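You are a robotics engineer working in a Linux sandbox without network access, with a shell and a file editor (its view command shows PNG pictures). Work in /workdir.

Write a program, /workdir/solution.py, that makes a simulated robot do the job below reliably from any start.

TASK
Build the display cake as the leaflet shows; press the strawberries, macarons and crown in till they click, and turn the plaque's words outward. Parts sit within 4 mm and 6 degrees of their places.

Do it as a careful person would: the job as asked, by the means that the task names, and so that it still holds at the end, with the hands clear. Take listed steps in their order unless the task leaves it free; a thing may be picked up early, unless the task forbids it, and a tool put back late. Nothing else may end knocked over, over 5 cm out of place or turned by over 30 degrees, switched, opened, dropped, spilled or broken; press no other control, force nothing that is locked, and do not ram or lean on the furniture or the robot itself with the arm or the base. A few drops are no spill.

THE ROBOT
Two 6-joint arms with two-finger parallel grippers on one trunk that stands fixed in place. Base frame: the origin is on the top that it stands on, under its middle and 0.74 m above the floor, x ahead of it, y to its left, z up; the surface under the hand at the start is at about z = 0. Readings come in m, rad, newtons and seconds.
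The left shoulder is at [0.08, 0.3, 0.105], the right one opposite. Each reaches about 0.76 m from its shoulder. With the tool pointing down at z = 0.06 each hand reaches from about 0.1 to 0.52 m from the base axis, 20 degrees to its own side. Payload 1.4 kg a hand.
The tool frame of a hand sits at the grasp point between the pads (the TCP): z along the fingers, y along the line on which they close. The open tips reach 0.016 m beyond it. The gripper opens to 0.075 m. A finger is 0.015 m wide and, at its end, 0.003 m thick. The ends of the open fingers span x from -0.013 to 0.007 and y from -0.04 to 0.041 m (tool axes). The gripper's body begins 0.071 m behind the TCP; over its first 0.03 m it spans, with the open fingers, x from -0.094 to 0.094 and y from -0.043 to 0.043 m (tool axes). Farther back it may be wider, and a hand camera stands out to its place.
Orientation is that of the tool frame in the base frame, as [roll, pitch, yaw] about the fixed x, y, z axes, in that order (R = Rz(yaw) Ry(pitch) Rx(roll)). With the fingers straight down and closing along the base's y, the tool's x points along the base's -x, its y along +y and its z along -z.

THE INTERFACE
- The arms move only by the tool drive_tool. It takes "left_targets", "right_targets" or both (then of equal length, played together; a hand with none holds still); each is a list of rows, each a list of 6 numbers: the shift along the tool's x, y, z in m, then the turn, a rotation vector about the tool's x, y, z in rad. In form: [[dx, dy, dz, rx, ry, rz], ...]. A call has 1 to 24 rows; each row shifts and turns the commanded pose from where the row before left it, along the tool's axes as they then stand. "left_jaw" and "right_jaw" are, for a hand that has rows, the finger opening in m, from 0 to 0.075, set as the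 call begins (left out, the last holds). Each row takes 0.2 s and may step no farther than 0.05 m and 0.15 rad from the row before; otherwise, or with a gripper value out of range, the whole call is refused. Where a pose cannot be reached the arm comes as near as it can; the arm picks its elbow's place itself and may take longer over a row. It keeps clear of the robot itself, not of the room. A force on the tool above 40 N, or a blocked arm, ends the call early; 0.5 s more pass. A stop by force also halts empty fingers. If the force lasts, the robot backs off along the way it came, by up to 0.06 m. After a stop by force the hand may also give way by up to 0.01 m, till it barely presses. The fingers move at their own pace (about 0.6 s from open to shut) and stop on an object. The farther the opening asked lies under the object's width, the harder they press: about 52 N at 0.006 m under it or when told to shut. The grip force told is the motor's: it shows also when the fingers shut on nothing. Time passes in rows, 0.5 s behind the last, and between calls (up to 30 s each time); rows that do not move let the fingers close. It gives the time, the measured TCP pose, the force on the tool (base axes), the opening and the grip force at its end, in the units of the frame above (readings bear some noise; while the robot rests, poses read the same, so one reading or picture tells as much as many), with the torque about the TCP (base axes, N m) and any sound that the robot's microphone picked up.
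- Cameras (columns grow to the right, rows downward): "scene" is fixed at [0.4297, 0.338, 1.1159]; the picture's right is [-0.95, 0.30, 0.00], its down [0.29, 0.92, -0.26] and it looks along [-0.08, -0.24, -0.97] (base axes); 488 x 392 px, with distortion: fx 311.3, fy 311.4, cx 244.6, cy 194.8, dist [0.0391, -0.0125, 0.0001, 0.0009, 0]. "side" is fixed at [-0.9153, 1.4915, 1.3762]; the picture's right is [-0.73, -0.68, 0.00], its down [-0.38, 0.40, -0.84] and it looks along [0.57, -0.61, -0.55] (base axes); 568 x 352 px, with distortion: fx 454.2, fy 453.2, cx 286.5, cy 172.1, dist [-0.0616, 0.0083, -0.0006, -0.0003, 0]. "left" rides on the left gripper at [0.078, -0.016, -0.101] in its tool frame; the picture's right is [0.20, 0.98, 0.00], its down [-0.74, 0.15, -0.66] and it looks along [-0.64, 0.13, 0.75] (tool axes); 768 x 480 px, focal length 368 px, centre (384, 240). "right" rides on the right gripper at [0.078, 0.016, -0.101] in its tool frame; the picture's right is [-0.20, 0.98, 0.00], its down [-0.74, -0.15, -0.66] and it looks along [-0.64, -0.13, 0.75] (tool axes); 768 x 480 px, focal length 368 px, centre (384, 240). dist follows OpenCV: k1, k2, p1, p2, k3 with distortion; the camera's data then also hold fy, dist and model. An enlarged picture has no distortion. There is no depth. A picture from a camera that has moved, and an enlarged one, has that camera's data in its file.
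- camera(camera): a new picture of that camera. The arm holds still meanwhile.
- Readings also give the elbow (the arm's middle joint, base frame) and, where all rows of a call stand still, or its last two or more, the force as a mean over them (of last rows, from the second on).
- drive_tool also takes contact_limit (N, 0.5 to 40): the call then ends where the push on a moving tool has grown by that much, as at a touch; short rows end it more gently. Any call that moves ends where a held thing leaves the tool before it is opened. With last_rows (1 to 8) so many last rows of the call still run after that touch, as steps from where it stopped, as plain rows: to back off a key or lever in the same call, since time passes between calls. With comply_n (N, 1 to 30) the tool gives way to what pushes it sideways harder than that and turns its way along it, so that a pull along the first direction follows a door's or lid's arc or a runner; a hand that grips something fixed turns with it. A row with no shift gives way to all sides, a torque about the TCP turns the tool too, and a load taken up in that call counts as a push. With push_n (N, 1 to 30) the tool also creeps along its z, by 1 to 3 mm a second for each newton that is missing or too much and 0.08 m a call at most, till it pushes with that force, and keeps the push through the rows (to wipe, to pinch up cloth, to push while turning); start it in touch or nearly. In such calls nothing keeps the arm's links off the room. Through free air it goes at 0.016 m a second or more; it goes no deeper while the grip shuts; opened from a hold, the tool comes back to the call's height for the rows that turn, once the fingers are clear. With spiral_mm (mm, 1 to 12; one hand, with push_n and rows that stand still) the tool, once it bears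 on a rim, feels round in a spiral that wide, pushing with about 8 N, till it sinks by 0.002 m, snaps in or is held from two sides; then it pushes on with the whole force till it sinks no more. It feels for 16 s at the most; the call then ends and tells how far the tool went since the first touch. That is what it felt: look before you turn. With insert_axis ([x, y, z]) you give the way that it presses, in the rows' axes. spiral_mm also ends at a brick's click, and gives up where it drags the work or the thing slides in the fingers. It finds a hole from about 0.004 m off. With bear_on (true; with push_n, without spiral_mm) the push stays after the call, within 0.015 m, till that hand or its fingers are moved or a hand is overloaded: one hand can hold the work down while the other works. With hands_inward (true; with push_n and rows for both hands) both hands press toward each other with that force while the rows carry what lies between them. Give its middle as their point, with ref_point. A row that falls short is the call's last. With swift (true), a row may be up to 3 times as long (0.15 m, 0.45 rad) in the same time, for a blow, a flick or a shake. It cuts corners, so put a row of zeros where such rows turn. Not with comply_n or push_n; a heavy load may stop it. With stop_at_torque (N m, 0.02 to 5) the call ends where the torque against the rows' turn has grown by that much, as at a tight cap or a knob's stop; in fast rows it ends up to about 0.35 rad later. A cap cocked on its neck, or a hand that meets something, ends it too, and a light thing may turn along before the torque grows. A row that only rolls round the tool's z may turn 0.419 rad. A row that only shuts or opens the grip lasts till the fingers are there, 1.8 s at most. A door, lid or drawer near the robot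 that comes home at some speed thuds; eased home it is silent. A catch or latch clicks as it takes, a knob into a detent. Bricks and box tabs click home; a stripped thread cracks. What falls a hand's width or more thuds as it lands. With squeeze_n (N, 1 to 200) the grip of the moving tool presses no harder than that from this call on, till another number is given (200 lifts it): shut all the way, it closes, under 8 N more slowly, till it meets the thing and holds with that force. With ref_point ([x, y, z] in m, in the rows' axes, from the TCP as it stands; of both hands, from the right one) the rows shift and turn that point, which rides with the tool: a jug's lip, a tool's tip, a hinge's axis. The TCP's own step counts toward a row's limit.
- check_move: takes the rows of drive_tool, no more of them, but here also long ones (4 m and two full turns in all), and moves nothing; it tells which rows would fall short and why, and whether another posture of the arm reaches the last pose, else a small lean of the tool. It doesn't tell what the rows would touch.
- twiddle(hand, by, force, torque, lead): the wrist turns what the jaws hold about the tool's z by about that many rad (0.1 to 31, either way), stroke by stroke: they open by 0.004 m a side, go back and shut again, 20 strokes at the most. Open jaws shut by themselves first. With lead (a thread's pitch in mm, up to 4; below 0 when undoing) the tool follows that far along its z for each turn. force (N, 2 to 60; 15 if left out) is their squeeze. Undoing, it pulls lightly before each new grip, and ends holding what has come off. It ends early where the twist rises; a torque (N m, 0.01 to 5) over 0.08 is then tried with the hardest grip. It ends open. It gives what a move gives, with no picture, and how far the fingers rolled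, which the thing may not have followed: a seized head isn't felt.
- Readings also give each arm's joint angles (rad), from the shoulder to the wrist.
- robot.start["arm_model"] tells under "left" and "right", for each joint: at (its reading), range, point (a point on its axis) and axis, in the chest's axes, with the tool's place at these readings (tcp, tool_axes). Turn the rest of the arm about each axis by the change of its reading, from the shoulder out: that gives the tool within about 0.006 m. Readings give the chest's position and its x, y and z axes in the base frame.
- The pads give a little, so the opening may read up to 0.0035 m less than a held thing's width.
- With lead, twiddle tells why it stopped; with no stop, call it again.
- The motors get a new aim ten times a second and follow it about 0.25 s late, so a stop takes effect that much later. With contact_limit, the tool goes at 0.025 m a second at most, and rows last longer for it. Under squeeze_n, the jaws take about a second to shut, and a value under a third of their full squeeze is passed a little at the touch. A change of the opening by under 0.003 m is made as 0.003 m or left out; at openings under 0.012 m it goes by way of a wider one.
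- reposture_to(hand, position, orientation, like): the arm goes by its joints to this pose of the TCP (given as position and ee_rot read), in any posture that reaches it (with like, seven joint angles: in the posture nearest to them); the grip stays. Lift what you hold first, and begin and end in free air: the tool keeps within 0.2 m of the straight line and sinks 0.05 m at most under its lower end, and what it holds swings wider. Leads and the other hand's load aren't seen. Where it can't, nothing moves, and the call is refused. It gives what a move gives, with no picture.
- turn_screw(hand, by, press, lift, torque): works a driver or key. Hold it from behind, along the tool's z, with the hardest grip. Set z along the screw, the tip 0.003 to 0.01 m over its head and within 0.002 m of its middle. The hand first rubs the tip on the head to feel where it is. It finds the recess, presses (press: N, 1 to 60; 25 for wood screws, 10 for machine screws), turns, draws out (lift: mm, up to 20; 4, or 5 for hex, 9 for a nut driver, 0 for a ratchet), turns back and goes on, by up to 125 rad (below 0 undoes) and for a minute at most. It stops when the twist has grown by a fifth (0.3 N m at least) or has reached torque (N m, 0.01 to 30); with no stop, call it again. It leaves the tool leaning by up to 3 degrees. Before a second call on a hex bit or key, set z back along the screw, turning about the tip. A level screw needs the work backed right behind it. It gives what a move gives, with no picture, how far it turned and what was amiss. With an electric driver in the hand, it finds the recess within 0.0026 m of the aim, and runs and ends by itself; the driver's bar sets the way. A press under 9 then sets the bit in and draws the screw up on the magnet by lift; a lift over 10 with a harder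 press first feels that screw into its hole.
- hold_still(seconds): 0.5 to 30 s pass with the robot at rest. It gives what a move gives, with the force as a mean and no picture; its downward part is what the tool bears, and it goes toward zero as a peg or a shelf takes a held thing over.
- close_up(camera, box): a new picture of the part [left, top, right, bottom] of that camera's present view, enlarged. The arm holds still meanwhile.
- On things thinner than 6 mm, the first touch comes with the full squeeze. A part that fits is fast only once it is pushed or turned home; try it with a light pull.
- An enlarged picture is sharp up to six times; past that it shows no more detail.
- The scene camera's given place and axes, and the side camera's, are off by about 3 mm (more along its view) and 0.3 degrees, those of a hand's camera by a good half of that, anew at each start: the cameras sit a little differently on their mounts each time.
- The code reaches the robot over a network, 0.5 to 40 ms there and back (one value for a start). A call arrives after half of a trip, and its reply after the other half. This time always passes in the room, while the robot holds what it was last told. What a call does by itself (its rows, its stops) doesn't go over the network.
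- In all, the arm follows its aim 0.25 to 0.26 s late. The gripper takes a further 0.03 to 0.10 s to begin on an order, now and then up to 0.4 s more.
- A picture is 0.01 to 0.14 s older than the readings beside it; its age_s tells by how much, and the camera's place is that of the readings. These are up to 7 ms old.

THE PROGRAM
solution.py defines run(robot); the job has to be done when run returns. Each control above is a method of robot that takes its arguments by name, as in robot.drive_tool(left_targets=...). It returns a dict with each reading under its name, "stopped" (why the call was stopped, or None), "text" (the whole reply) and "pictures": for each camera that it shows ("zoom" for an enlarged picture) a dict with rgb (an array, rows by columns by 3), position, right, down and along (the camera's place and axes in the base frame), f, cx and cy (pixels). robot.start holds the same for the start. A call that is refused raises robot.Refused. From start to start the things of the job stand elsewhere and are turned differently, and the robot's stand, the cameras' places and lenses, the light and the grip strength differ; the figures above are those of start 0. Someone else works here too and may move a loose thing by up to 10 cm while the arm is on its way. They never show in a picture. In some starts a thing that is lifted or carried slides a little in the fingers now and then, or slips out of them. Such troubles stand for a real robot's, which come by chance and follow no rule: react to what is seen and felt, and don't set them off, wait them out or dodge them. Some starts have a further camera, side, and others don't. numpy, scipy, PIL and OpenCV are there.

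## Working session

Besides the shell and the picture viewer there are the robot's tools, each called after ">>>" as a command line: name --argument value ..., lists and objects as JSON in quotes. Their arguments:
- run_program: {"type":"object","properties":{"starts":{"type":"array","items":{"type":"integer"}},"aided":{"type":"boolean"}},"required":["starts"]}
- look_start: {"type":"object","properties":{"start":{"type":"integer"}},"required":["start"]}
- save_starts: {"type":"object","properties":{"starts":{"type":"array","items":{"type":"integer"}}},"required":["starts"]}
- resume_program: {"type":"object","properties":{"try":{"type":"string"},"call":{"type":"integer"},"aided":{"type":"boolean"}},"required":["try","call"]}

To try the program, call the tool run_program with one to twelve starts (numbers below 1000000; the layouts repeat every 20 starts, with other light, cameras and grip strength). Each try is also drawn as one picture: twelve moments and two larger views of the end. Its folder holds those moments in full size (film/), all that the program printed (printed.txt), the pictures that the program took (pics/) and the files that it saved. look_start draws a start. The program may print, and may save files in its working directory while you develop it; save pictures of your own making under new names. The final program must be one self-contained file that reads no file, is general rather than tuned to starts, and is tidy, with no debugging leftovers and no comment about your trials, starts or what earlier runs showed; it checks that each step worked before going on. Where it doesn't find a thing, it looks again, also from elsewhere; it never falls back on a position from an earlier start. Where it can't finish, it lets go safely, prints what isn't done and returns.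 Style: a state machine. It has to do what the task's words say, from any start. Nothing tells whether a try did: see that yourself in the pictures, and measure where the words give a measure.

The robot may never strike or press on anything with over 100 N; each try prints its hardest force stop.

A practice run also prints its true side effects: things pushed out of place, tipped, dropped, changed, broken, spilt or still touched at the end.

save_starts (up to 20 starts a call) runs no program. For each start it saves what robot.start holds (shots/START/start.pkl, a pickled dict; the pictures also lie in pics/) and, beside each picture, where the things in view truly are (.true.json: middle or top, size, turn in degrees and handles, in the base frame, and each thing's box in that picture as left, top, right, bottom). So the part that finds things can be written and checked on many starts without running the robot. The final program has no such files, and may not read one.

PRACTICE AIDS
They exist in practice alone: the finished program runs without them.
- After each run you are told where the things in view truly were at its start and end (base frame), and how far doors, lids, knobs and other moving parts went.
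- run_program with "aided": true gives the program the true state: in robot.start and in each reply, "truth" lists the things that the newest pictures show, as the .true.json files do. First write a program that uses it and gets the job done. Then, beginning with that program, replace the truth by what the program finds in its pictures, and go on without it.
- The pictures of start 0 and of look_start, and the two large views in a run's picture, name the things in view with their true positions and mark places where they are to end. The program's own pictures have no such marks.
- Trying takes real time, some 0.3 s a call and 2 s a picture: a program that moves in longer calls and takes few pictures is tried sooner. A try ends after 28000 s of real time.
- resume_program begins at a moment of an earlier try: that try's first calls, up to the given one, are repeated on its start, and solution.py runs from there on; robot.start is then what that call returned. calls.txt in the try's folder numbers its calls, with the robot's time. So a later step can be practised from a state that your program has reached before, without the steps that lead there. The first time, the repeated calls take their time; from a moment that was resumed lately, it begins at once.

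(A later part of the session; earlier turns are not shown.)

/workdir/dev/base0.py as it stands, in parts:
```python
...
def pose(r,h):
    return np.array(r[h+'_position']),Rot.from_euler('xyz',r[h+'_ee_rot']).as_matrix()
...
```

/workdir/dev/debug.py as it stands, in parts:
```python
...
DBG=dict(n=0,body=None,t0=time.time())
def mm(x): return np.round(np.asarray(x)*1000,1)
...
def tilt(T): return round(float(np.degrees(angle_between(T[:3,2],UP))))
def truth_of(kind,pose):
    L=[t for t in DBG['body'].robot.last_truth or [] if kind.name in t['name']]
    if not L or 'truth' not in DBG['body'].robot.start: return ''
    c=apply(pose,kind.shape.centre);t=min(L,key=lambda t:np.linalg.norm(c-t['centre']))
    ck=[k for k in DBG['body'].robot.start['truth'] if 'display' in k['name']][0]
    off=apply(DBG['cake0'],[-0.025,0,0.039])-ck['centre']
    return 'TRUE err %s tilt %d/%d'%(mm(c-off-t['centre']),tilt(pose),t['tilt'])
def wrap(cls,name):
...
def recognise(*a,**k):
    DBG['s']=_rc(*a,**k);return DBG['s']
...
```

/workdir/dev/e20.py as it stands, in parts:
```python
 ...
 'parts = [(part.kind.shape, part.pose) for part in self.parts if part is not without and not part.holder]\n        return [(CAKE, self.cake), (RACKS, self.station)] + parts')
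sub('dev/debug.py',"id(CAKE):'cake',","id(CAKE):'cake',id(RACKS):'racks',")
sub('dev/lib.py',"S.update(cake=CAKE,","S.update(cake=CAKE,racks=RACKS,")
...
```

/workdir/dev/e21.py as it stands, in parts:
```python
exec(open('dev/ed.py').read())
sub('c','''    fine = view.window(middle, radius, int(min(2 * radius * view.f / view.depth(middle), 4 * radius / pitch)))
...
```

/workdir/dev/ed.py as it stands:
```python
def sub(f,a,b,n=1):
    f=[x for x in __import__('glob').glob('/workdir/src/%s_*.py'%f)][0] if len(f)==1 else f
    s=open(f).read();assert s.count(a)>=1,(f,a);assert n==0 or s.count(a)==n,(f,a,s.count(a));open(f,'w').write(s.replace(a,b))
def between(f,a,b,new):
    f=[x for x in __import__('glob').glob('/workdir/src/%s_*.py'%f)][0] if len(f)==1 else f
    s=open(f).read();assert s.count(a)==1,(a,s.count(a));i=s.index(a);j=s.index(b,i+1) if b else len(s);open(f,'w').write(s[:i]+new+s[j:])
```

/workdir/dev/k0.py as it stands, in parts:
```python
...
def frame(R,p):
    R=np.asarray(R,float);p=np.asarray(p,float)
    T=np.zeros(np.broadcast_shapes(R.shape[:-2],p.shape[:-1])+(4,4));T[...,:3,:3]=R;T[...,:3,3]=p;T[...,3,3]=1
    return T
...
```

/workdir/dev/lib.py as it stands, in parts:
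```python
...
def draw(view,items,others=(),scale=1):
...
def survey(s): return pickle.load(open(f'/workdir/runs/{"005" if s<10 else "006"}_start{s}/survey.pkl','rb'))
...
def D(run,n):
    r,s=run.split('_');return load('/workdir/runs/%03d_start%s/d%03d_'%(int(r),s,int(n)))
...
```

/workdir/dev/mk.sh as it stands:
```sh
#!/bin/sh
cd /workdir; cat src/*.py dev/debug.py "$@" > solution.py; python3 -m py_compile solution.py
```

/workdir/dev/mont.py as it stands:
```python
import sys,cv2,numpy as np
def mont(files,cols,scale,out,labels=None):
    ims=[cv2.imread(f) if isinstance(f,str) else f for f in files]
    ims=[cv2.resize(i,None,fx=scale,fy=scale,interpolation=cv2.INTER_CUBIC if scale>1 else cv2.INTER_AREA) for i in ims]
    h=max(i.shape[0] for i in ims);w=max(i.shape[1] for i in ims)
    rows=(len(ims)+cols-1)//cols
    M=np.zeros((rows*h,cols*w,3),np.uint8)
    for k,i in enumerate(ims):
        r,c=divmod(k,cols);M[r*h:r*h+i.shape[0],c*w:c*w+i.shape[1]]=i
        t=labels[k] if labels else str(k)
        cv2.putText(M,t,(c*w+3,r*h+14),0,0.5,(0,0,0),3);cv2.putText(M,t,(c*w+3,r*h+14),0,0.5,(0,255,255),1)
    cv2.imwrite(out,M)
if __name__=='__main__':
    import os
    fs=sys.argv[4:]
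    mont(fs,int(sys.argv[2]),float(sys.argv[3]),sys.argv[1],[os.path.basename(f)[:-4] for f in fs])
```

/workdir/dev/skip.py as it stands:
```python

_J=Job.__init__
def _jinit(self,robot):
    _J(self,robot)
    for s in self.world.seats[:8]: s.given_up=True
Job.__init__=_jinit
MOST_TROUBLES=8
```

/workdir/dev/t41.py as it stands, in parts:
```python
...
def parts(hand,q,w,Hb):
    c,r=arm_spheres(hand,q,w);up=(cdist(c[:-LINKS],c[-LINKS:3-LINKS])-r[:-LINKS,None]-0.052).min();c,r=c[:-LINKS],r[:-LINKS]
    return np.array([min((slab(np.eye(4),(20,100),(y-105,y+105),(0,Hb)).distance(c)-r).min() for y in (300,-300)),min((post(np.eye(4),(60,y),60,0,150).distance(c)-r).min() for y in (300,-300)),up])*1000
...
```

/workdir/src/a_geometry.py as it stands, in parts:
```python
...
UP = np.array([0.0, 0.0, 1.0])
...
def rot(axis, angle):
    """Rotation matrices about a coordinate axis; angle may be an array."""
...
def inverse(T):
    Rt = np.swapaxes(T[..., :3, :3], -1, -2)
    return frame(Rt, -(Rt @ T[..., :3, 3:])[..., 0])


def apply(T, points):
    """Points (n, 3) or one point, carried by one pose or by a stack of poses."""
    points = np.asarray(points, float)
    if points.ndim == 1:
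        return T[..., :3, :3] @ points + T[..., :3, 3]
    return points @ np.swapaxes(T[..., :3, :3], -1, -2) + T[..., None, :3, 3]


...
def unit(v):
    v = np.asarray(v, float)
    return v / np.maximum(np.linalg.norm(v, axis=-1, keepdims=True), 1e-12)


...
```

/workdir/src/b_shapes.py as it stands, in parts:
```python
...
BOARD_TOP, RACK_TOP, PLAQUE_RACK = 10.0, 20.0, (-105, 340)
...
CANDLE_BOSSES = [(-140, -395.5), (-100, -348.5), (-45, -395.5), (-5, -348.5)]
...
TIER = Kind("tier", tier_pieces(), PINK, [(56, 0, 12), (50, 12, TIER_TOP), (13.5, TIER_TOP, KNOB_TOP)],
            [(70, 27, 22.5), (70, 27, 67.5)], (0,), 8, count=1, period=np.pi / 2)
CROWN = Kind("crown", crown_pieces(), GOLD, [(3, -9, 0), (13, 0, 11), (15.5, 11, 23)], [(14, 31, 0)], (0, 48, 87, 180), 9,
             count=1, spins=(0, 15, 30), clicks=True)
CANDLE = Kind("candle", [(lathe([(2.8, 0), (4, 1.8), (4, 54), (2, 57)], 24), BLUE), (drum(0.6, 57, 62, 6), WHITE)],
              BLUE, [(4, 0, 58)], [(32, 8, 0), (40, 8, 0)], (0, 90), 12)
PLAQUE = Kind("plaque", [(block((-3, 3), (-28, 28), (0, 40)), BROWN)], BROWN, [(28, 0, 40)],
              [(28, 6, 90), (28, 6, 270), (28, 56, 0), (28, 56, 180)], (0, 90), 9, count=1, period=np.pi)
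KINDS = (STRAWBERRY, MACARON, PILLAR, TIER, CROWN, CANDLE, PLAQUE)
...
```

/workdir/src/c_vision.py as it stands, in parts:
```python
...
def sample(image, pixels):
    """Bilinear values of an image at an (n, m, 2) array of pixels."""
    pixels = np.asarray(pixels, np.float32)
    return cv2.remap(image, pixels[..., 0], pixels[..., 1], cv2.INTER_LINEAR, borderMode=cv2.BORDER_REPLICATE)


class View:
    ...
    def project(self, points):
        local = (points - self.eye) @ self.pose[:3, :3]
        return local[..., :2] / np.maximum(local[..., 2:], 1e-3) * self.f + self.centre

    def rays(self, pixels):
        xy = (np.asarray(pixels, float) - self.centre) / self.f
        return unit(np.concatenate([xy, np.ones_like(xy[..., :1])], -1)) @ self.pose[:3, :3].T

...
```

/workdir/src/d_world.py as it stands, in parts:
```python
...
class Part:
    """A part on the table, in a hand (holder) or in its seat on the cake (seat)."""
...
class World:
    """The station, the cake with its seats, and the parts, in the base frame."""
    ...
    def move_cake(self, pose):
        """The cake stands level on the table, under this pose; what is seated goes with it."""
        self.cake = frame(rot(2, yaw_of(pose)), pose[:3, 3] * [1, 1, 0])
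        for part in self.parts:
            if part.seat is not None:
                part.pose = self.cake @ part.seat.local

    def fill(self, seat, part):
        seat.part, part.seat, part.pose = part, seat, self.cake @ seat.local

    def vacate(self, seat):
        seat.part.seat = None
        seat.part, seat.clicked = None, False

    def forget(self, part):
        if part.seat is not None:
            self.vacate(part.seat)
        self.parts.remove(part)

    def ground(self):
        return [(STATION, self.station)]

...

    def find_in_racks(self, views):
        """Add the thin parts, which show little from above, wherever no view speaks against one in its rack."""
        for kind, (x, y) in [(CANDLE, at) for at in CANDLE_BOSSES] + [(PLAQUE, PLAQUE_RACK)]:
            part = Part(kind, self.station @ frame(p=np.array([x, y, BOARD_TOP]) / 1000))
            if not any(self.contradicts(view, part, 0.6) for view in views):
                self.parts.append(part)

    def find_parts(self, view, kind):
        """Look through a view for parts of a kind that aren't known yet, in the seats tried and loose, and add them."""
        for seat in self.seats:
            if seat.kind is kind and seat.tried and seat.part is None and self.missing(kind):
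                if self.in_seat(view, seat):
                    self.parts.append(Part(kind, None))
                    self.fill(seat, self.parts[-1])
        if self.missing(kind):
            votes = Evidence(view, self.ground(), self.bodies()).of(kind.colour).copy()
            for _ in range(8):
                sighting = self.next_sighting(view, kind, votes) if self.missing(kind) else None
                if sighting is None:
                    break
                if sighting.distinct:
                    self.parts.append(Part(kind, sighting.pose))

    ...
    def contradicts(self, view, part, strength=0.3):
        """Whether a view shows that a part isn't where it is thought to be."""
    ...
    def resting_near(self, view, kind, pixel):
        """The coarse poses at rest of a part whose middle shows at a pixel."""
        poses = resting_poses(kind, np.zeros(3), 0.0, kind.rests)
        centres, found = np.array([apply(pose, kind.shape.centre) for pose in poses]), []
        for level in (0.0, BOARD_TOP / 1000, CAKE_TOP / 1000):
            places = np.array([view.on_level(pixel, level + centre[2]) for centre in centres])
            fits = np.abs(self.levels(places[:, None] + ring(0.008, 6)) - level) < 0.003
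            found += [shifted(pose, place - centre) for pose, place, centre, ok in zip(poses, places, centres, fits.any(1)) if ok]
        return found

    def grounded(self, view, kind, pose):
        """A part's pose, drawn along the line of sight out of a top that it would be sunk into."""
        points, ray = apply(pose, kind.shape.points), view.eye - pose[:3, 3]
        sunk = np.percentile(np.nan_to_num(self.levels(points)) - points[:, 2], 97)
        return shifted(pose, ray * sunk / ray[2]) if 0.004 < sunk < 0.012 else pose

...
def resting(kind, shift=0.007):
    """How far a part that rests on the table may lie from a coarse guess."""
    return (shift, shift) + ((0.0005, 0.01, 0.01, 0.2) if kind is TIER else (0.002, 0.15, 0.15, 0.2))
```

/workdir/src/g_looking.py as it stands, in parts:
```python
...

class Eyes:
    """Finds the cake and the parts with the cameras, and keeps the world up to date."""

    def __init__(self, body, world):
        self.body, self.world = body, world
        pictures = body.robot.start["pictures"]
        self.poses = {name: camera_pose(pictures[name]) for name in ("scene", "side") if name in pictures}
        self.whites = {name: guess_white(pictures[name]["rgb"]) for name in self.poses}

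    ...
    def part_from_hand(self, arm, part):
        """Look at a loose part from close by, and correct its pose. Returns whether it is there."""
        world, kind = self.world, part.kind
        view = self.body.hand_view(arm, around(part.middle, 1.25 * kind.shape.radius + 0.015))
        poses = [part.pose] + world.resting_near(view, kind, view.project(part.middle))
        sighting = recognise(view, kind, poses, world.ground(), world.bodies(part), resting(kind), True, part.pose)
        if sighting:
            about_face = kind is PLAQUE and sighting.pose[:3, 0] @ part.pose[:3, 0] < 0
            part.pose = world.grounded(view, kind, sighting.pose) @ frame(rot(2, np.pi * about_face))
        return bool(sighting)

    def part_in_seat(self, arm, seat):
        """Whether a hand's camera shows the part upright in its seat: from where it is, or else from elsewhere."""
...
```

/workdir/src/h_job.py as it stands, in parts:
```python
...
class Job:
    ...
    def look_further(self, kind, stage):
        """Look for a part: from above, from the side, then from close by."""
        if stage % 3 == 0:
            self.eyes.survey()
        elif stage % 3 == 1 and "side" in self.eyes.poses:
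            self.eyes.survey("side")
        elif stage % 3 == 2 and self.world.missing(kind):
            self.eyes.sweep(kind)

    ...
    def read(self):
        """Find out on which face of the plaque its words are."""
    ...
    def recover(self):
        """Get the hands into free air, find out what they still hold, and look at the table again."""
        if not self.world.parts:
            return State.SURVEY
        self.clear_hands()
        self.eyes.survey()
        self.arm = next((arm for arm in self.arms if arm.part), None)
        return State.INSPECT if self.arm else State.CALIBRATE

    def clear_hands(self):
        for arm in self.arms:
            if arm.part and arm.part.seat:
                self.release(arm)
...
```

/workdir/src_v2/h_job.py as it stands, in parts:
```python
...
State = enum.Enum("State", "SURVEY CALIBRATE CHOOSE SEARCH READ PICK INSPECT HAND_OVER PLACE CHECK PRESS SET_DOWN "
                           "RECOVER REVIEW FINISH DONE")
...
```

```bash
cd /workdir && cat > dev/e22.py <<'EOF'
exec(open('dev/ed.py').read())
sub('g','''class Eyes:''','''def stripes_up(view, pose):
    """A candle's pose, turned end for end if need be so that its plain end is the foot."""
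    side = 0.004 * unit(apply(inverse(pose), view.eye) * [1, 1, 0])
    ends = side + np.linspace((0.005, 0.04), (0.017, 0.052), 60, axis=1)[..., None] * UP
    red = np.log(sample(view.rgb, view.project(apply(pose, ends)))[..., 0] + 10)
    foot, top = np.ptp(red - ndimage.median_filter(red, (1, 25)), axis=1)
    return pose @ frame(rot(0, np.pi), 0.057 * UP) if foot > top and pose[2, 2] < 0.9 else pose


class Eyes:''')
sub('g','''            part.pose = world.grounded(view, kind, sighting.pose) @ frame(rot(2, np.pi * about_face))
''','''            part.pose = world.grounded(view, kind, sighting.pose) @ frame(rot(2, np.pi * about_face))
            if kind is CANDLE:
                part.pose = stripes_up(view, part.pose)
''')
sub('d','''        if part.seat is not None:
            self.vacate(part.seat)
        self.parts.remove(part)
''','''        """A part isn't where it was thought to be, nor is what it carried."""
        for other in [other for other in self.parts if part.kind is TIER and other.seat and other.kind in (CROWN, CANDLE)]:
            self.forget(other)
        if part.seat is not None:
            part.seat.part, part.seat.clicked = None, False
        self.parts.remove(part)
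''')
between('d','    def vacate(','    def forget(','')
sub('h','''        self.eyes.survey()
        self.arm = next((arm for arm in self.arms if arm.part), None)
        return State.INSPECT if self.arm else State.CALIBRATE
''','''        self.arm = next((arm for arm in self.arms if arm.part), None)
        if not self.arm and self.step:
            return State.REVIEW
        self.eyes.survey()
        return State.INSPECT if self.arm else State.CALIBRATE
''')
sub('dev/debug.py',"c=apply(pose,kind.shape.centre);t=min","c=apply(pose,kind.shape.centre-0.0025*UP*(kind is CANDLE));t=min")
sub('dev/debug.py',"""    off=apply(DBG['cake0'],[-0.025,0,0.039])-ck['centre']
    return 'TRUE err %s tilt %d/%d'%(mm(c-off-t['centre']),tilt(pose),t['tilt'])""","""    C=DBG['cake0']@inverse(frame(rot(2,np.radians(ck['yaw']+90)),np.r_[ck['centre'][:2],0])@frame(p=[0.025,0,0]))
    return 'TRUE err %s tilt %d/%d'%(mm(c-apply(C,t['centre'])),tilt(pose),t['tilt'])""")
EOF
python3 dev/e22.py; cat > dev/t45.py <<'EOF'
exec(open('dev/lib.py').read())
ims=[]
for r,n in (('13_11',97),('13_11',123),('13_0',87),('13_11',99),('13_11',107),('13_11',125)):
    d=D(r,n);v=d['view'];k=CANDLE;w=World();w.station=d['station'];w.cake=d['bodies'][0][1];prior=d['extra']['prior'];c=apply(prior,k.shape.centre)
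    bodies=[b for b in d['bodies'] if b[0] is not k.shape]
    if 'tool' in d['extra']: s=recognise(v,k,[prior],[],[],(0.004,)*3+(0.06,)*3,False,prior)
    else: s=recognise(v,k,[prior]+w.resting_near(v,k,v.project(c)),w.ground(),bodies,resting(k),True,prior)
    P=stripes_up(v,s.pose);print(r,n,s.share,s.quality,P is s.pose, stripes_up(v,P) is P);ims.append(draw(v,[(k.shape,P)]))
mont(ims,3,0.6,'view/a.png')
EOF
python3 dev/t45.py; (time python3 dev/t24.py) 2>&1 | tail -26
```

```text
13_11 97 0.5571338352669033 0.5999880048843071 False True
13_11 123 0.9328515169755468 0.7755684861931549 True True
13_0 87 0.2980819653791457 0.6877297486385815 True True
13_11 99 0.6770936422991125 0.4893421918626815 False True
13_11 107 0.6074397475996353 0.24100050425588204 False True
13_11 125 0.8336933893270981 0.6165312804361255 True True
0 3.4s 19 [0.4 0.6 0.5 0.2] macaron [ 1.  0. -1.] tilt 32/0; strawberry [-2.  1.  1.] tilt 89/107
1 13.2s 17 [0.4 0.4 0.5 0.5] 
2 3.3s 19 [0.5 0.5 0.6 0.2] 
3 3.5s 19 [0.3 0.3 0.5 0.2] 
4 3.4s 19 [0.8 0.4 0.6 0.6] macaron [ 2.  3. -1.] tilt 36/0
5 3.4s 19 [0.6 0.3 0.7 0.5] 
6 3.6s 19 [1.2 0.3 1.3 0.3] macaron [ 4.  4. -1.] tilt 34/0; macaron [ 1.  6. -1.] tilt 34/0
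7 3.4s 19 [0.3 0.7 1.  1.4] macaron [-2.  7. -3.] tilt 36/0
8 3.3s 19 [0.4 0.2 1.  0.4] strawberry [-2. -0.  1.] tilt 90/107
9 15.3s 14 [3.7 1.7 2.  2.4] pillar [-70.   2. -26.] tilt 87/0; pillar [-40. 220. -26.] tilt 87/0; pillar [-69. 161. -26.] tilt 87/0; pillar [ 37. 283.  11.] tilt 87/90; NONE upper tier; macaron [ 11.  18. -12.] tilt 3/0; strawberry [-6. -2.  2.] tilt 108/106
10 4.3s 18 [0.6 0.5 0.5 0.9] 
11 3.3s 19 [0.7 0.7 0.6 0.8] macaron [-1. -0. -4.] tilt 33/160
12 3.2s 19 [0.7 0.7 1.1 0.7] 
13 3.2s 19 [0.5 0.3 0.5 1.2] strawberry [ 1. -0.  1.] tilt 92/107; macaron [-2.  5. -1.] tilt 36/0
15 3.1s 19 [0.8 0.6 0.5 0.2] 
16 3.4s 19 [0.5 0.2 0.5 0.4] strawberry [-1. -1.  1.] tilt 89/107
17 3.5s 19 [0.8 0.5 0.5 1.1] macaron [ 0.  5. -2.] tilt 39/0
18 3.6s 19 [0.3 0.3 2.  0.6] strawberry [1. 1. 1.] tilt 89/107; strawberry [0. 0. 2.] tilt 89/106
19 3.6s 19 [0.7 0.3 2.  0.5] macaron [ 1.  7. -3.] tilt 37/0; macaron [-2.  4. -1.] tilt 35/0

real	1m27.821s
user	2m26.829s
sys	0m0.515s
```

View /workdir/view/a.png

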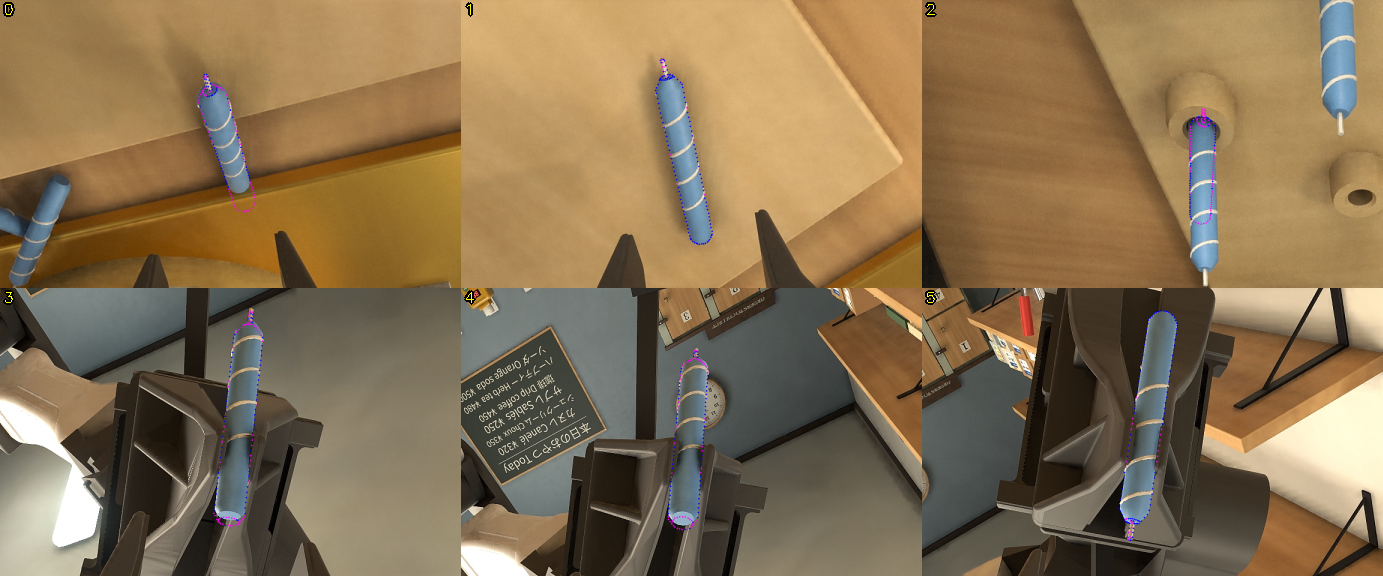

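```bash
cd /workdir && cat > dev/e23.py <<'EOF'
exec(open('dev/ed.py').read())
between('d','    def find_in_racks','    def find_parts','''    def rack_poses(self, kind):
        places = {CANDLE: CANDLE_BOSSES, PLAQUE: [PLAQUE_RACK]}.get(kind, [])
        return [self.station @ frame(p=np.array([x, y, BOARD_TOP]) / 1000) for x, y in places]

    def find_in_racks(self, views):
        """Add the thin parts, which show little from above, wherever no view speaks against one in its rack."""
        for part in [Part(kind, pose) for kind in KINDS for pose in self.rack_poses(kind)]:
            if not any(self.contradicts(view, part, 0.6) for view in views):
                self.parts.append(part)

''')
sub('d','''        centres, found = np.array([apply(pose, kind.shape.centre) for pose in poses]), []
''','''        centres = np.array([apply(pose, kind.shape.centre) for pose in poses])
        found = [pose for pose in self.rack_poses(kind)
                 if np.linalg.norm(np.cross(view.rays(pixel), apply(pose, kind.shape.centre) - view.eye)) < 0.02]
''')
EOF
python3 dev/e23.py; dev/mk.sh dev/skip.py; rm -rf src_v4; cp -r src src_v4; (timeout 500 python3 dev/t28.py 0 11 > /tmp/t28a.txt 2>&1; cat /tmp/t28a.txt)
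```

```text
0 25s st89 L60(-6) P(-5) | st94 L60(-7) P(-5) | st107 L-130(-8) H20(-6) P(-2) | st95 L-130(-9) H20(-6) P(-2) | ma1 L20(-1) P(-1) | ma32 L10(-3) P(-2) | ma33 L20(-5) P(-1) | ma161 L-180(-8) H30(-6) P(-2) | pi1 R20(-0) P(-1) | pi0 R30(-0) P(-1) | pi0 R30(-0) P(-1) | pi90 R-70(-11) H30(-2) P(-1) | ti0 R40(-2) P(-3) | cr2 L40(-3) P(-2)p-6 | ca0 R40(-1) P(-2) | ca0 R40(-4) P(-5) | ca0 R40(-4) P(-5) | ca0 R40(-8) P(-8) | pl0 L-0(-3) P(-3)
11 24s st97 L-120(-9) H10(-6) P(-2) | st108 L150(-10) H20(-6) P(-2) | st101 L130(-12) H20(-9) P(-2) | NO strawberry 1/0 | ma3 L20(-2) P(-1) | ma37 L30(-2) P(-1) | ma33 L60(-6) P(-4) | ma90 L-120(-7) H10(-4) P(-2) | pi1 R20(-0) P(-1) | pi2 R30(-0) P(-1) | pi1 R30(-0) P(-1) | pi1 R30(-1) P(-2) | ti0 R30(-2) P(-3) | cr3 L40(-2) P(-3)p-6 | ca0 R40(-1) P(-2) | ca0 R40(-4) P(-5) | ca0 R40(-4) P(-5) | ca0 R40(-7) P(-7) | pl0 L10(-2) P(-2)
```

```bash
cd /workdir && (OMP_NUM_THREADS=1 nohup python3 dev/t28.py 1 2 3 4 5 6 7 8 9 10 12 13 15 16 17 18 19 > /tmp/t28b.txt 2>&1 &)
```

```text
(no output)
```

>>> run_program --starts '[0,1,9,11]' --aided true

```text
start 0: the program ran to its end; ended at 591 s after 420 calls; force stops 0; side effects: none; picture: runs/015_start0/film.png
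truly, at the start (base frame, m): display cake middle [0.334, 0.028, 0.039], turned -97.0 degrees; cake pillar middle [0.529, -0.27, 0.009], turned 85.0 degrees; cake pillar middle [0.429, -0.25, 0.046], turned -112.0 degrees; cake pillar middle [0.391, -0.392, 0.046], turned 78.0 degrees; cake pillar middle [0.374, -0.239, 0.046], turned -36.0 degrees; upper tier middle [0.259, -0.208, 0.051], turned -57.0 degrees; model candle middle [0.362, -0.322, 0.039], turned -94.0 degrees; model candle middle [0.224, -0.359, 0.039], turned -94.0 degrees; greeting plaque middle [0.312, 0.372, 0.03], turned -94.0 degrees; model strawberry middle [0.275, 0.383, 0.023], turned -105.0 degrees; model macaron middle [0.469, 0.374, 0.025], turned -84.0 degrees; model strawberry middle [0.21, 0.339, 0.014], turned -156.0 degrees; model macaron middle [0.39, 0.156, 0.018], turned -130.0 degrees; model strawberry middle [0.3, 0.295, 0.024], turned -151.0 degrees; model macaron middle [0.454, 0.298, 0.025], turned 102.0 degrees; model strawberry middle [0.42, 0.537, 0.014], turned 9.0 degrees
truly, at the end (base frame, m): display cake middle [0.334, 0.028, 0.039], turned -97.0 degrees; cake pillar middle [0.388, 0.046, 0.104], turned -20.0 degrees; cake pillar middle [0.382, -0.004, 0.104], turned -109.0 degrees; cake pillar middle [0.338, 0.053, 0.104], turned 108.0 degrees; cake pillar middle [0.331, 0.002, 0.104], turned -72.0 degrees; upper tier middle [0.36, 0.025, 0.172], turned -8.0 degrees; model candle middle [0.388, 0.046, 0.213], turned -119.0 degrees; model candle middle [0.339, 0.053, 0.213], turned -53.0 degrees; model candle middle [0.382, -0.004, 0.213], turned -76.0 degrees; model candle middle [0.332, 0.003, 0.213], turned 24.0 degrees; greeting plaque middle [0.219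, 0.042, 0.028], turned -98.0 degrees; model strawberry middle [0.275, 0.383, 0.023], turned -105.0 degrees; model macaron middle [0.47, 0.374, 0.025], turned -84.0 degrees; model strawberry middle [0.21, 0.339, 0.014], turned -156.0 degrees; model macaron middle [0.39, 0.156, 0.018], turned -130.0 degrees; model strawberry middle [0.301, 0.296, 0.024], turned -151.0 degrees
498] d065_held_candle w7.1 q0.40 sh0.80 moved [ 0.6 -0.5 -2.1] angle 67->72 side 1.0 TRUE err [-1.7  4.1  0.2] tilt 4/7
[ 507]    bear 6N 11.5, 3N 10.6, 1N 11.3
[ 507]    lower False [  4.   -2.5  11.3 -26.3 -51.8 -17.8]
[ 508] d066_seat sh 0.89 n 53 [ 0.5  0.5  0.1 -0.   0.3  5.2]
[ 508] d067_held_candle w7.1 q0.37 sh0.83 moved [-0.6 -0.4  1.2] angle 72->69 side 0.6 TRUE err [-1.5  2.3 -0.4] tilt 3/11
[ 517]    bear 4N 11.7, 5N 11.0, 2N 11.5
[ 517]    lower False [  2.7  -2.1  11.5 -22.3 -47.9  -5.7]
[ 518] d068_seat sh 0.84 n 81 [  1.7  -0.6   0.2  -0.2   0.8 -12.5]
[ 518] d069_held_candle w6.8 q0.43 sh0.84 moved [-0.4  0.8  1.7] angle 69->62 side -0.3 TRUE err [-0.3  0.5 -0.5] tilt 8/8
[ 528]    bear 2N 0.2, 3N -0.3, 0N 0.1
[ 528]    lower True [-0.5 -2.   0.1 -3.3 -7.3 -0.2]
[ 531] d070_check_candle True q0.54 sh0.94 [ 0.  0.  0. -1. -1. 95.] nominal TRUE err [-0.7  1.1 -1. ] tilt 0/0
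[ 531] REVIEW
[ 537] resurvey () {} cake [361.7  15.7] tilts pl0 st106 st94 st109 st108 ma0 ma1 ma2 ma3
[ 537] READ
[ 541] d074_look_plaque q-0.04 sh0.97 moved [-0.2 -0.2 -1.5] turned 2 TRUE err [-0.4 -1.  -1.5] tilt 2/0
[ 541] d075_words True
[ 541] PICK left plaque tilt 2 at [314. 362.  28.] merit -5.5 angle 10 w 6 tool tilt 11 cpu 0.1
[ 546] d076_look_plaque q0.32 sh0.78 moved [-0.2 -1.4 -1.3] turned 3 TRUE err [-0.6 -2.5 -2.8] tilt 5/0
[ 550]    take w 5.1 F [0.5 0.4 3.5] shift [-1.3  0.2 -0.6]
[ 552] d077_held_plaque w5.1 q-0.04 sh0.96 moved [-1.1  0.4 -0.2] angle 10->9 side 0.0 TRUE err [-0.6 -2.6 -2.9] tilt 5/5
[ 552] PLACE left seat 18 merit -1.0 angle 9 w 7 tool tilt 9 cpu 0.2
[ 557] d078_seat sh 0.92 n 210 [ 0.7 -1.  -0.8 -2.4 -2.4  0.4]
[ 557] d079_held_plaque w5.1 NONE q-0.24 sh0.91 moved [-0.2 -0.1 -0.2] angle 9->9 side -0.0 TRUE err [-0.8 -2.1 -2.6] tilt 0/1
[ 566]    bear 7N 7.3, 10N 7.3, 6N 7.4
[ 566]    lower False [ -0.6   0.5   7.4  -0.  -12.4  10.7]
[ 567] d080_seat sh 0.90 n 219 [ 0.2 -1.1 -0.1 -1.6 -0.8  1.3]
[ 567] d081_held_plaque w5.1 NONE q-0.19 sh0.86 moved [ 0.1  0.  -0.2] angle 9->9 side 0.0 TRUE err [-1.1 -2.9 -1.7] tilt 1/1
[ 576]    bear 2N -0.2, 3N -1.7, 1N -1.6
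[ 576]    lower True [ 0.  -1.8 -1.6 -9.4 -4.6 -7.5]
[ 579] d082_check_plaque True q0.16 sh0.70 [ 1.  0. -0.  6.  1. -9.] nominal TRUE err [-1.3  0.3  0. ] tilt 0/0
[ 579] REVIEW
[ 590] resurvey () {} cake [361.7  15.8] tilts st106 st94 st109 st108 ma0 ma1 ma2 ma3
[ 590] FINISH
[ 590] DONE
Not done: strawberry, strawberry, strawberry, strawberry, macaron, macaron, macaron, macaron

start 1: the program ran to its end; ended at 557 s after 397 calls; force stops 0; side effects: none; picture: runs/015_start1/film.png
truly, at the start (base frame, m): display cake middle [0.303, 0.026, 0.039], turned -86.0 degrees; cake pillar middle [0.446, -0.2, 0.046], turned -43.0 degrees; cake pillar middle [0.41, -0.407, 0.036], turned -113.0 degrees; cake pillar middle [0.351, -0.18, 0.046], turned 119.0 degrees; cake pillar middle [0.521, -0.374, 0.012], turned 112.0 degrees; upper tier middle [0.248, -0.232, 0.051], turned 42.0 degrees; model candle middle [0.349, -0.323, 0.039], turned -86.0 degrees; model candle middle [0.312, -0.372, 0.039], turned -86.0 degrees; model candle middle [0.254, -0.328, 0.039], turned -86.0 degrees; model candle middle [0.217, -0.378, 0.039], turned -86.0 degrees; greeting plaque middle [0.207, 0.358, 0.03], turned -86.0 degrees; model strawberry middle [0.243, 0.465, 0.013], turned -138.0 degrees; model macaron middle [0.392, 0.465, 0.015], turned -173.0 degrees; model strawberry middle [0.208, 0.466, 0.014], turned 31.0 degrees; model macaron middle [0.238, 0.189, 0.025], turned -23.0 degrees; model strawberry middle [0.277, 0.431, 0.024], turned 148.0 degrees
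truly, at the end (base frame, m): display cake middle [0.304, 0.026, 0.039], turned -86.0 degrees; cake pillar middle [0.357, 0.003, 0.104], turned -93.0 degrees; cake pillar middle [0.306, 0.0, 0.104], turned -107.0 degrees; cake pillar middle [0.303, 0.051, 0.104], turned 99.0 degrees; cake pillar middle [0.354, 0.055, 0.104], turned 152.0 degrees; upper tier middle [0.331, 0.028, 0.172], turned 3.0 degrees; model candle middle [0.355, 0.055, 0.213], turned -41.0 degrees; model candle middle [0.357, 0.004, 0.213], turned 6.0 degrees; model candle middle [0.304, 0.052, 0.213], turned -104.0 degrees; model candle middle [0.306, 0.001, 0.213], turned 60.0 degrees; greeting plaque middle [0.188, 0.018, 0.028], turned -86.0 degrees; model strawberry middle [0.243, 0.465, 0.013], turned -138.0 degrees; model macaron middle [0.392, 0.465, 0.015], turned -173.0 degrees; model strawberry middle [0.208, 0.466, 0.014], turned 31.0 degrees; model macaron middle [0.244, 0.202, 0.023], turned -23.0 degrees; model strawberry middle [0.282, 0.434, 0.023], turned 94.0 degrees
_held_candle w7.0 q0.36 sh0.60 moved [ 0.8 -0.2 -0.2] angle 47->46 side -0.0 TRUE err [-0.6  3.4  0.4] tilt 2/8
[ 481]    bear 5N 0.6, 6N 0.1, 3N 0.5
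[ 481]    lower True [ -1.1   0.1   0.5   2.4 -14.1  -2.9]
[ 484] d071_check_candle True q0.60 sh0.83 [  2.  -1.   0.  26.  -6. -35.] nominal TRUE err [-2.  2. -1.] tilt 0/6
[ 484] PICK right candle tilt 0 at [ 345. -331.   41.] merit -7.0 angle 40 w 8 tool tilt 40 cpu 1.2
[ 490] d072_look_candle q0.63 sh0.88 moved [1.1 0.7 0.3] turned 1 TRUE err [-0.4  0.9 -0.2] tilt 1/0
[ 495]    take w 7.0 F [1.8 0.  0.7] shift [-0.  -0.8  1.1]
[ 497] d073_held_candle w7.0 q0.60 sh0.89 moved [ 1.8 -0.2 -0.7] angle 40->41 side 0.0 TRUE err [-1.1  1.2  0.6] tilt 1/0
[ 497] PLACE right seat 14 merit -3.8 angle 41 w 9 tool tilt 41 cpu 0.2
[ 501] d074_seat sh 0.78 n 215 [0. 0. 0. 0. 0. 0.]
[ 501] d075_held_candle w7.0 q0.61 sh0.89 moved [-0.7  1.   1.3] angle 41->42 side -0.3 TRUE err [0.8 1.7 0.6] tilt 2/1
[ 510]    bear 5N 0.4, 4N -0.2, 1N 0.2
[ 510]    lower True [  2.2   1.4   0.2   6.3 -18.6  -3.5]
[ 514] d076_check_candle True q0.06 sh0.89 [   2.   -1.    1.  -12.   13. -102.] nominal TRUE err [-3.4 -0.2 -1. ] tilt 0/0
[ 514] REVIEW
[ 519] resurvey () {} cake [327.   19.2] tilts pl0 st110 st106 st107 st109 ma5 ma3 ma158 ma36
[ 519] READ
[ 525] d080_look_plaque q-0.00 sh0.95 moved [ 1.9 -1.3 -2. ] turned 1 TRUE err [-0.3 -0.9 -2. ] tilt 1/0
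[ 525] d081_words True
[ 525] PICK left plaque tilt 1 at [206. 349.  28.] merit -5.5 angle 10 w 6 tool tilt 11 cpu 0.1
[ 529] d082_look_plaque q0.33 sh0.82 moved [-0.9  1.5  0.8] turned 4 TRUE err [-1.2  0.6 -1.2] tilt 5/0
[ 534]    take w 5.1 F [ 0.  -0.1  0.7] shift [-1.2  1.   1. ]
[ 535] d083_held_plaque w5.1 q-0.08 sh0.96 moved [-1.   0.1  0.5] angle 10->10 side -0.6 TRUE err [-2.3  0.6 -0.8] tilt 6/6
[ 535] PLACE left seat 18 merit -1.0 angle 10 w 7 tool tilt 10 cpu 0.2
[ 540] d084_seat sh 0.88 n 197 [ 0.  -1.  -1.1 -2.4 -4.2  2.1]
[ 540] d085_held_plaque w5.1 NONE q-0.15 sh0.95 moved [-0.6 -0.2  0.4] angle 10->10 side -0.4 TRUE err [-1.1 -1.4 -1.6] tilt 1/0
[ 549]    bear 4N 0.4, 5N 0.3, 4N 0.4
[ 549]    lower True [-0.   0.   0.4 -7.4 -6.7  0.1]
[ 552] d086_check_plaque True q0.30 sh0.80 [  2.   0.  -0.  10. -52.  26.] nominal TRUE err [-2. -0.  0.] tilt 0/0
[ 552] REVIEW
[ 557] resurvey () {} cake [327.   19.2] tilts st110 st106 st107 st109 ma5 ma158 ma36 ma39
[ 557] FINISH
[ 557] DONE
Not done: strawberry, strawberry, strawberry, strawberry, macaron, macaron, macaron, macaron

start 9: the program ran to its end; ended at 416 s after 218 calls; force stops 0; side effects: none; picture: runs/015_start9/film.png
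truly, at the start (base frame, m): display cake middle [0.306, -0.018, 0.039], turned -93.0 degrees; cake pillar middle [0.383, -0.193, 0.046], turned -48.0 degrees; cake pillar middle [0.353, -0.411, 0.046], turned -44.0 degrees; cake pillar middle [0.382, -0.352, 0.046], turned 122.0 degrees; cake pillar middle [0.276, -0.474, 0.009], turned -2.0 degrees; upper tier middle [0.26, -0.223, 0.051], turned -172.0 degrees; model candle middle [0.326, -0.353, 0.039], turned -93.0 degrees; model candle middle [0.283, -0.398, 0.039], turned -93.0 degrees; model candle middle [0.231, -0.349, 0.039], turned -93.0 degrees; model candle middle [0.189, -0.394, 0.039], turned -93.0 degrees; greeting plaque middle [0.259, 0.339, 0.03], turned -93.0 degrees; model strawberry middle [0.168, 0.3, 0.014], turned 74.0 degrees; model macaron middle [0.458, 0.407, 0.025], turned -145.0 degrees; model strawberry middle [0.316, 0.444, 0.013], turned -66.0 degrees; model macaron middle [0.372, 0.35, 0.025], turned -76.0 degrees; model strawberry middle [0.343, 0.286, 0.024], turned 150.0 degrees
truly, at the end (base frame, m): display cake middle [0.306, -0.018, 0.039], turned -93.0 degrees; cake pillar middle [0.383, -0.193, 0.046], turned -48.0 degrees; cake pillar middle [0.356, -0.047, 0.104], turned 58.0 degrees; cake pillar middle [0.305, -0.043, 0.104], turned -111.0 degrees; cake pillar middle [0.196, 0.435, 0.009], turned -92.0 degrees; upper tier middle [0.264, -0.222, 0.051], turned -166.0 degrees; model candle middle [0.326, -0.353, 0.039], turned -93.0 degrees; model candle middle [0.283, -0.398, 0.039], turned -93.0 degrees; model candle middle [0.231, -0.349, 0.039], turned -93.0 degrees; model candle middle [0.188, -0.394, 0.039], turned -93.0 degrees; greeting plaque middle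 [0.259, 0.339, 0.03], turned -93.0 degrees; model strawberry middle [0.168, 0.3, 0.014], turned 74.0 degrees; model macaron middle [0.458, 0.407, 0.025], turned -145.0 degrees; model strawberry middle [0.316, 0.444, 0.013], turned -66.0 degrees; model macaron middle [0.372, 0.35, 0.025], turned -76.0 degrees; model strawberry middle [0.343, 0.286, 0.024], turned 150.0 degrees
ed as far as the arm can: row 1 (row 1: the arm would meet the other arm; short by 0.017 m and 0.07 rad)
recover: the left arm was stopped: the arm can't go there
[ 367] resurvey () {} cake [328.4 -11.5] tilts ca0 ca0 ca0 ca0 pl0 st96 st107 st98 st107 ma2 ma3 ma2 ma38 cr1 pi2
[ 367] d046_held_pillar w16.7 NONE q-0.29 sh0.47 moved [14.9 -0.1 -7.9] angle 24->60 side -0.6 TRUE err [-14.3  -1.5 -12.1] tilt 7/41
[ 367] PLACE left seat 9 merit -1.3 angle 24 w 19 tool tilt 24 cpu 0.2
[ 372] d047_seat sh 0.93 n 116 [ 0.5  1.1 -0.4 -3.3 -0.3 -3.2]
[ 372] d048_held_pillar w16.7 NONE q-0.21 sh0.66 moved [0.8 0.9 0. ] angle 24->24 side 0.6 TRUE err [-0.6  1.4 -0.2] tilt 16/16
[ 375]    >> left hand out of reach, approached as far as the arm can: row 8 (row 8: the arm would meet the other arm; short by 0.009 m and 0.035 rad)
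place: the left arm was stopped: the arm can't go there
[ 381] resurvey () {} cake [328.5 -11.4] tilts ca0 ca0 ca0 ca0 pl0 st96 st107 st98 st107 ma2 ma3 ma2 ma38 cr1 pi2
[ 381] d052_held_pillar w16.7 NONE q-0.73 sh0.38 moved [-19.9   1.3  -0.7] angle 24->-21 side -0.8 TRUE err [ 6.4  0.6 16.3] tilt 90/46
[ 381] PLACE left seat 8 merit -3.7 angle 24 w 19 tool tilt 24 cpu 0.2
[ 385]    >> left hand out of reach, approached as far as the arm can: row 14 (row 14: the arm would meet the other arm; short by 0.012 m and 0.017 rad)
place: the left arm was stopped: the arm can't go there
[ 390] resurvey () {} cake [328.5 -11.4] tilts ca0 ca0 ca0 ca0 pl0 st96 st107 st98 st107 ma2 ma3 ma2 ma38 cr1 pi2
[ 390] d056_held_pillar w16.5 NONE q-0.60 sh0.74 moved [ 0.9  0.8 -0. ] angle 24->23 side 0.7 TRUE err [-0.5 -0.2 -2.9] tilt 40/41
[ 390] PLACE left seat 8 merit -4.5 angle 24 w 19 tool tilt 24 cpu 0.2
[ 394] d057_seat sh 0.92 n 87 [-2.5 -0.9 -0.2 -1.   0.4 -4.5]
[ 394] d058_held_pillar w16.5 q0.41 sh0.86 moved [ 1.2  0.9 -0.6] angle 24->24 side 0.7 TRUE err [-1.6 -0.3 -0.8] tilt 3/3
[ 395]    >> left hand out of reach, approached as far as the arm can: row 3 (row 3: the arm would meet the other arm; short by 0.014 m and 0.017 rad)
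place: the left arm was stopped: the arm can't go there
[ 397]    >> left hand out of reach, approached as far as the arm can: row 1 (row 1: the arm would meet the other arm; short by 0.014 m and 0.052 rad)
finish: the left arm was stopped: the arm can't go there
[ 416] DONE
Not done: strawberry, strawberry, strawberry, strawberry, macaron, macaron, macaron, macaron, pillar, pillar, tier, crown, candle, candle, candle, candle, plaque

start 11: the program ran to its end; ended at 555 s after 400 calls; force stops 0; side effects: none; picture: runs/015_start11/film.png
truly, at the start (base frame, m): display cake middle [0.339, 0.004, 0.039], turned -84.0 degrees; cake pillar middle [0.467, -0.419, 0.036], turned -167.0 degrees; cake pillar middle [0.432, -0.172, 0.046], turned 57.0 degrees; cake pillar middle [0.324, -0.374, 0.046], turned -128.0 degrees; cake pillar middle [0.449, -0.22, 0.046], turned 120.0 degrees; upper tier middle [0.328, -0.238, 0.051], turned -84.0 degrees; model candle middle [0.399, -0.334, 0.039], turned -84.0 degrees; model candle middle [0.364, -0.385, 0.039], turned -84.0 degrees; model candle middle [0.304, -0.345, 0.039], turned -84.0 degrees; model candle middle [0.27, -0.396, 0.039], turned -84.0 degrees; greeting plaque middle [0.225, 0.339, 0.03], turned -84.0 degrees; model strawberry middle [0.267, 0.447, 0.013], turned 46.0 degrees; model macaron middle [0.456, 0.154, 0.018], turned 91.0 degrees; model strawberry middle [0.198, 0.405, 0.023], turned 152.0 degrees; model macaron middle [0.353, 0.26, 0.025], turned -130.0 degrees; model strawberry middle [0.137, 0.27, 0.014], turned 124.0 degrees
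truly, at the end (base frame, m): display cake middle [0.339, 0.004, 0.039], turned -84.0 degrees; cake pillar middle [0.393, -0.016, 0.104], turned -60.0 degrees; cake pillar middle [0.336, 0.03, 0.104], turned 116.0 degrees; cake pillar middle [0.342, -0.022, 0.104], turned -25.0 degrees; cake pillar middle [0.387, 0.035, 0.104], turned -162.0 degrees; upper tier middle [0.365, 0.007, 0.172], turned 5.0 degrees; model candle middle [0.392, -0.016, 0.213], turned -37.0 degrees; model candle middle [0.337, 0.03, 0.213], turned -92.0 degrees; model candle middle [0.388, 0.034, 0.213], turned -35.0 degrees; model candle middle [0.341, -0.021, 0.213], turned -37.0 degrees; greeting plaque middle [0.223, -0.009, 0.028], turned -84.0 degrees; model strawberry middle [0.267, 0.447, 0.013], turned 46.0 degrees; model macaron middle [0.456, 0.154, 0.018], turned 91.0 degrees; model strawberry middle [0.199, 0.405, 0.023], turned 152.0 degrees; model macaron middle [0.354, 0.26, 0.025], turned -130.0 degrees; model strawberry middle [0.137, 0.27, 0.014], turned 124.0 degrees
067_held_candle w7.0 q0.21 sh0.86 moved [-0.1 -0.7  1. ] angle 63->50 side -1.2 TRUE err [3.6 0.1 1.1] tilt 13/23
[ 473]    bear 5N 3.0, 3N 2.4, 1N 2.8
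[ 473]    lower True [ -1.3  -1.3   2.8  17.7 -16.    9.1]
[ 476] d068_check_candle True q0.54 sh0.87 [ 0.  1.  1. -6.  2. 48.] nominal TRUE err [-1.1 -0.5 -1. ] tilt 0/0
[ 476] PICK right candle tilt 0 at [ 396. -334.   41.] merit -3.9 angle 40 w 8 tool tilt 40 cpu 0.4
[ 482] d069_look_candle q0.60 sh0.94 moved [-1.4  0.4  0.6] turned 0 TRUE err [-2.7  0.5  0.1] tilt 0/0
[ 487]    take w 7.0 F [-2.1  1.7 -0.5] shift [-0.1 -0.7 -0.2]
[ 488] d070_held_candle w7.0 q0.55 sh0.90 moved [ 3.   0.9 -1. ] angle 40->42 side 0.2 TRUE err [-3.5  0.9  0.7] tilt 2/1
[ 488] PLACE right seat 17 merit -3.7 angle 42 w 9 tool tilt 42 cpu 0.2
[ 492] d071_seat sh 0.87 n 91 [  0.1  -0.3  -0.8  -0.3  -0.6 -28.1]
[ 492] d072_held_candle w7.0 q0.36 sh0.91 moved [ 0.1 -0.3 -0.6] angle 42->41 side -0.0 TRUE err [-1.2  0.2  0.2] tilt 1/1
[ 500]    bear 4N 0.8, 6N 0.3, 3N 1.1
[ 500]    lower True [-0.8  0.2  1.1  2.9 -1.3 -4.4]
[ 504] d073_check_candle True q0.57 sh0.83 [ -0.   0.  -0.  -4.   0. -88.] nominal TRUE err [-0.1  0.2 -1. ] tilt 0/0
[ 504] REVIEW
[ 509] resurvey () {} cake [360.2   6.9] tilts pl0 st95 st89 st96 st108 ma4 ma36 ma38 ma90
[ 509] READ
[ 514] d077_look_plaque q0.10 sh0.93 moved [ 2.  -1.5 -1.5] turned 1 TRUE err [ 4.2 -0.6 -1.5] tilt 1/0
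[ 514] d078_words True
[ 514] PICK left plaque tilt 1 at [222. 337.  28.] merit -5.0 angle 10 w 6 tool tilt 11 cpu 0.1
[ 517] d079_look_plaque q0.48 sh0.81 moved [-0.   0.4  0.6] turned 4 TRUE err [ 4.2 -0.3 -1. ] tilt 5/0
[ 522]    take w 5.2 F [ 0.5 -0.8  1.8] shift [-2.5  0.1  0.5]
[ 523] d080_held_plaque w5.2 q-0.03 sh0.92 moved [-0.4  0.5 -1.3] angle 10->10 side 0.5 TRUE err [ 3.8 -0.2 -0.5] tilt 5/5
[ 523] PLACE left seat 18 merit -1.2 angle 10 w 7 tool tilt 10 cpu 0.2
[ 528] d081_seat sh 0.88 n 214 [ 0.3  0.2 -0.4  0.6 -1.6 -3.6]
[ 528] d082_held_plaque w5.2 NONE q-0.29 sh0.83 moved [-0.  -0.2  0.1] angle 10->11 side 0.0 TRUE err [ 0.1  0.2 -0.4] tilt 0/1
[ 537]    bear 2N 0.4, 6N -0.1, 3N 0.1
[ 537]    lower True [-0.7 -0.3  0.1 -8.8 -9.6 -2.8]
[ 540] d083_check_plaque True q0.31 sh0.76 [ 0.  0. -0.  2. -7. -2.] nominal TRUE err [-0.5  0.8  0. ] tilt 0/0
[ 540] REVIEW
[ 555] resurvey () {} cake [360.2   6.9] tilts st95 st89 st96 st108 ma4 ma36 ma38 ma90
[ 555] FINISH
[ 555] DONE
Not done: strawberry, strawberry, strawberry, strawberry, macaron, macaron, macaron, macaron
```

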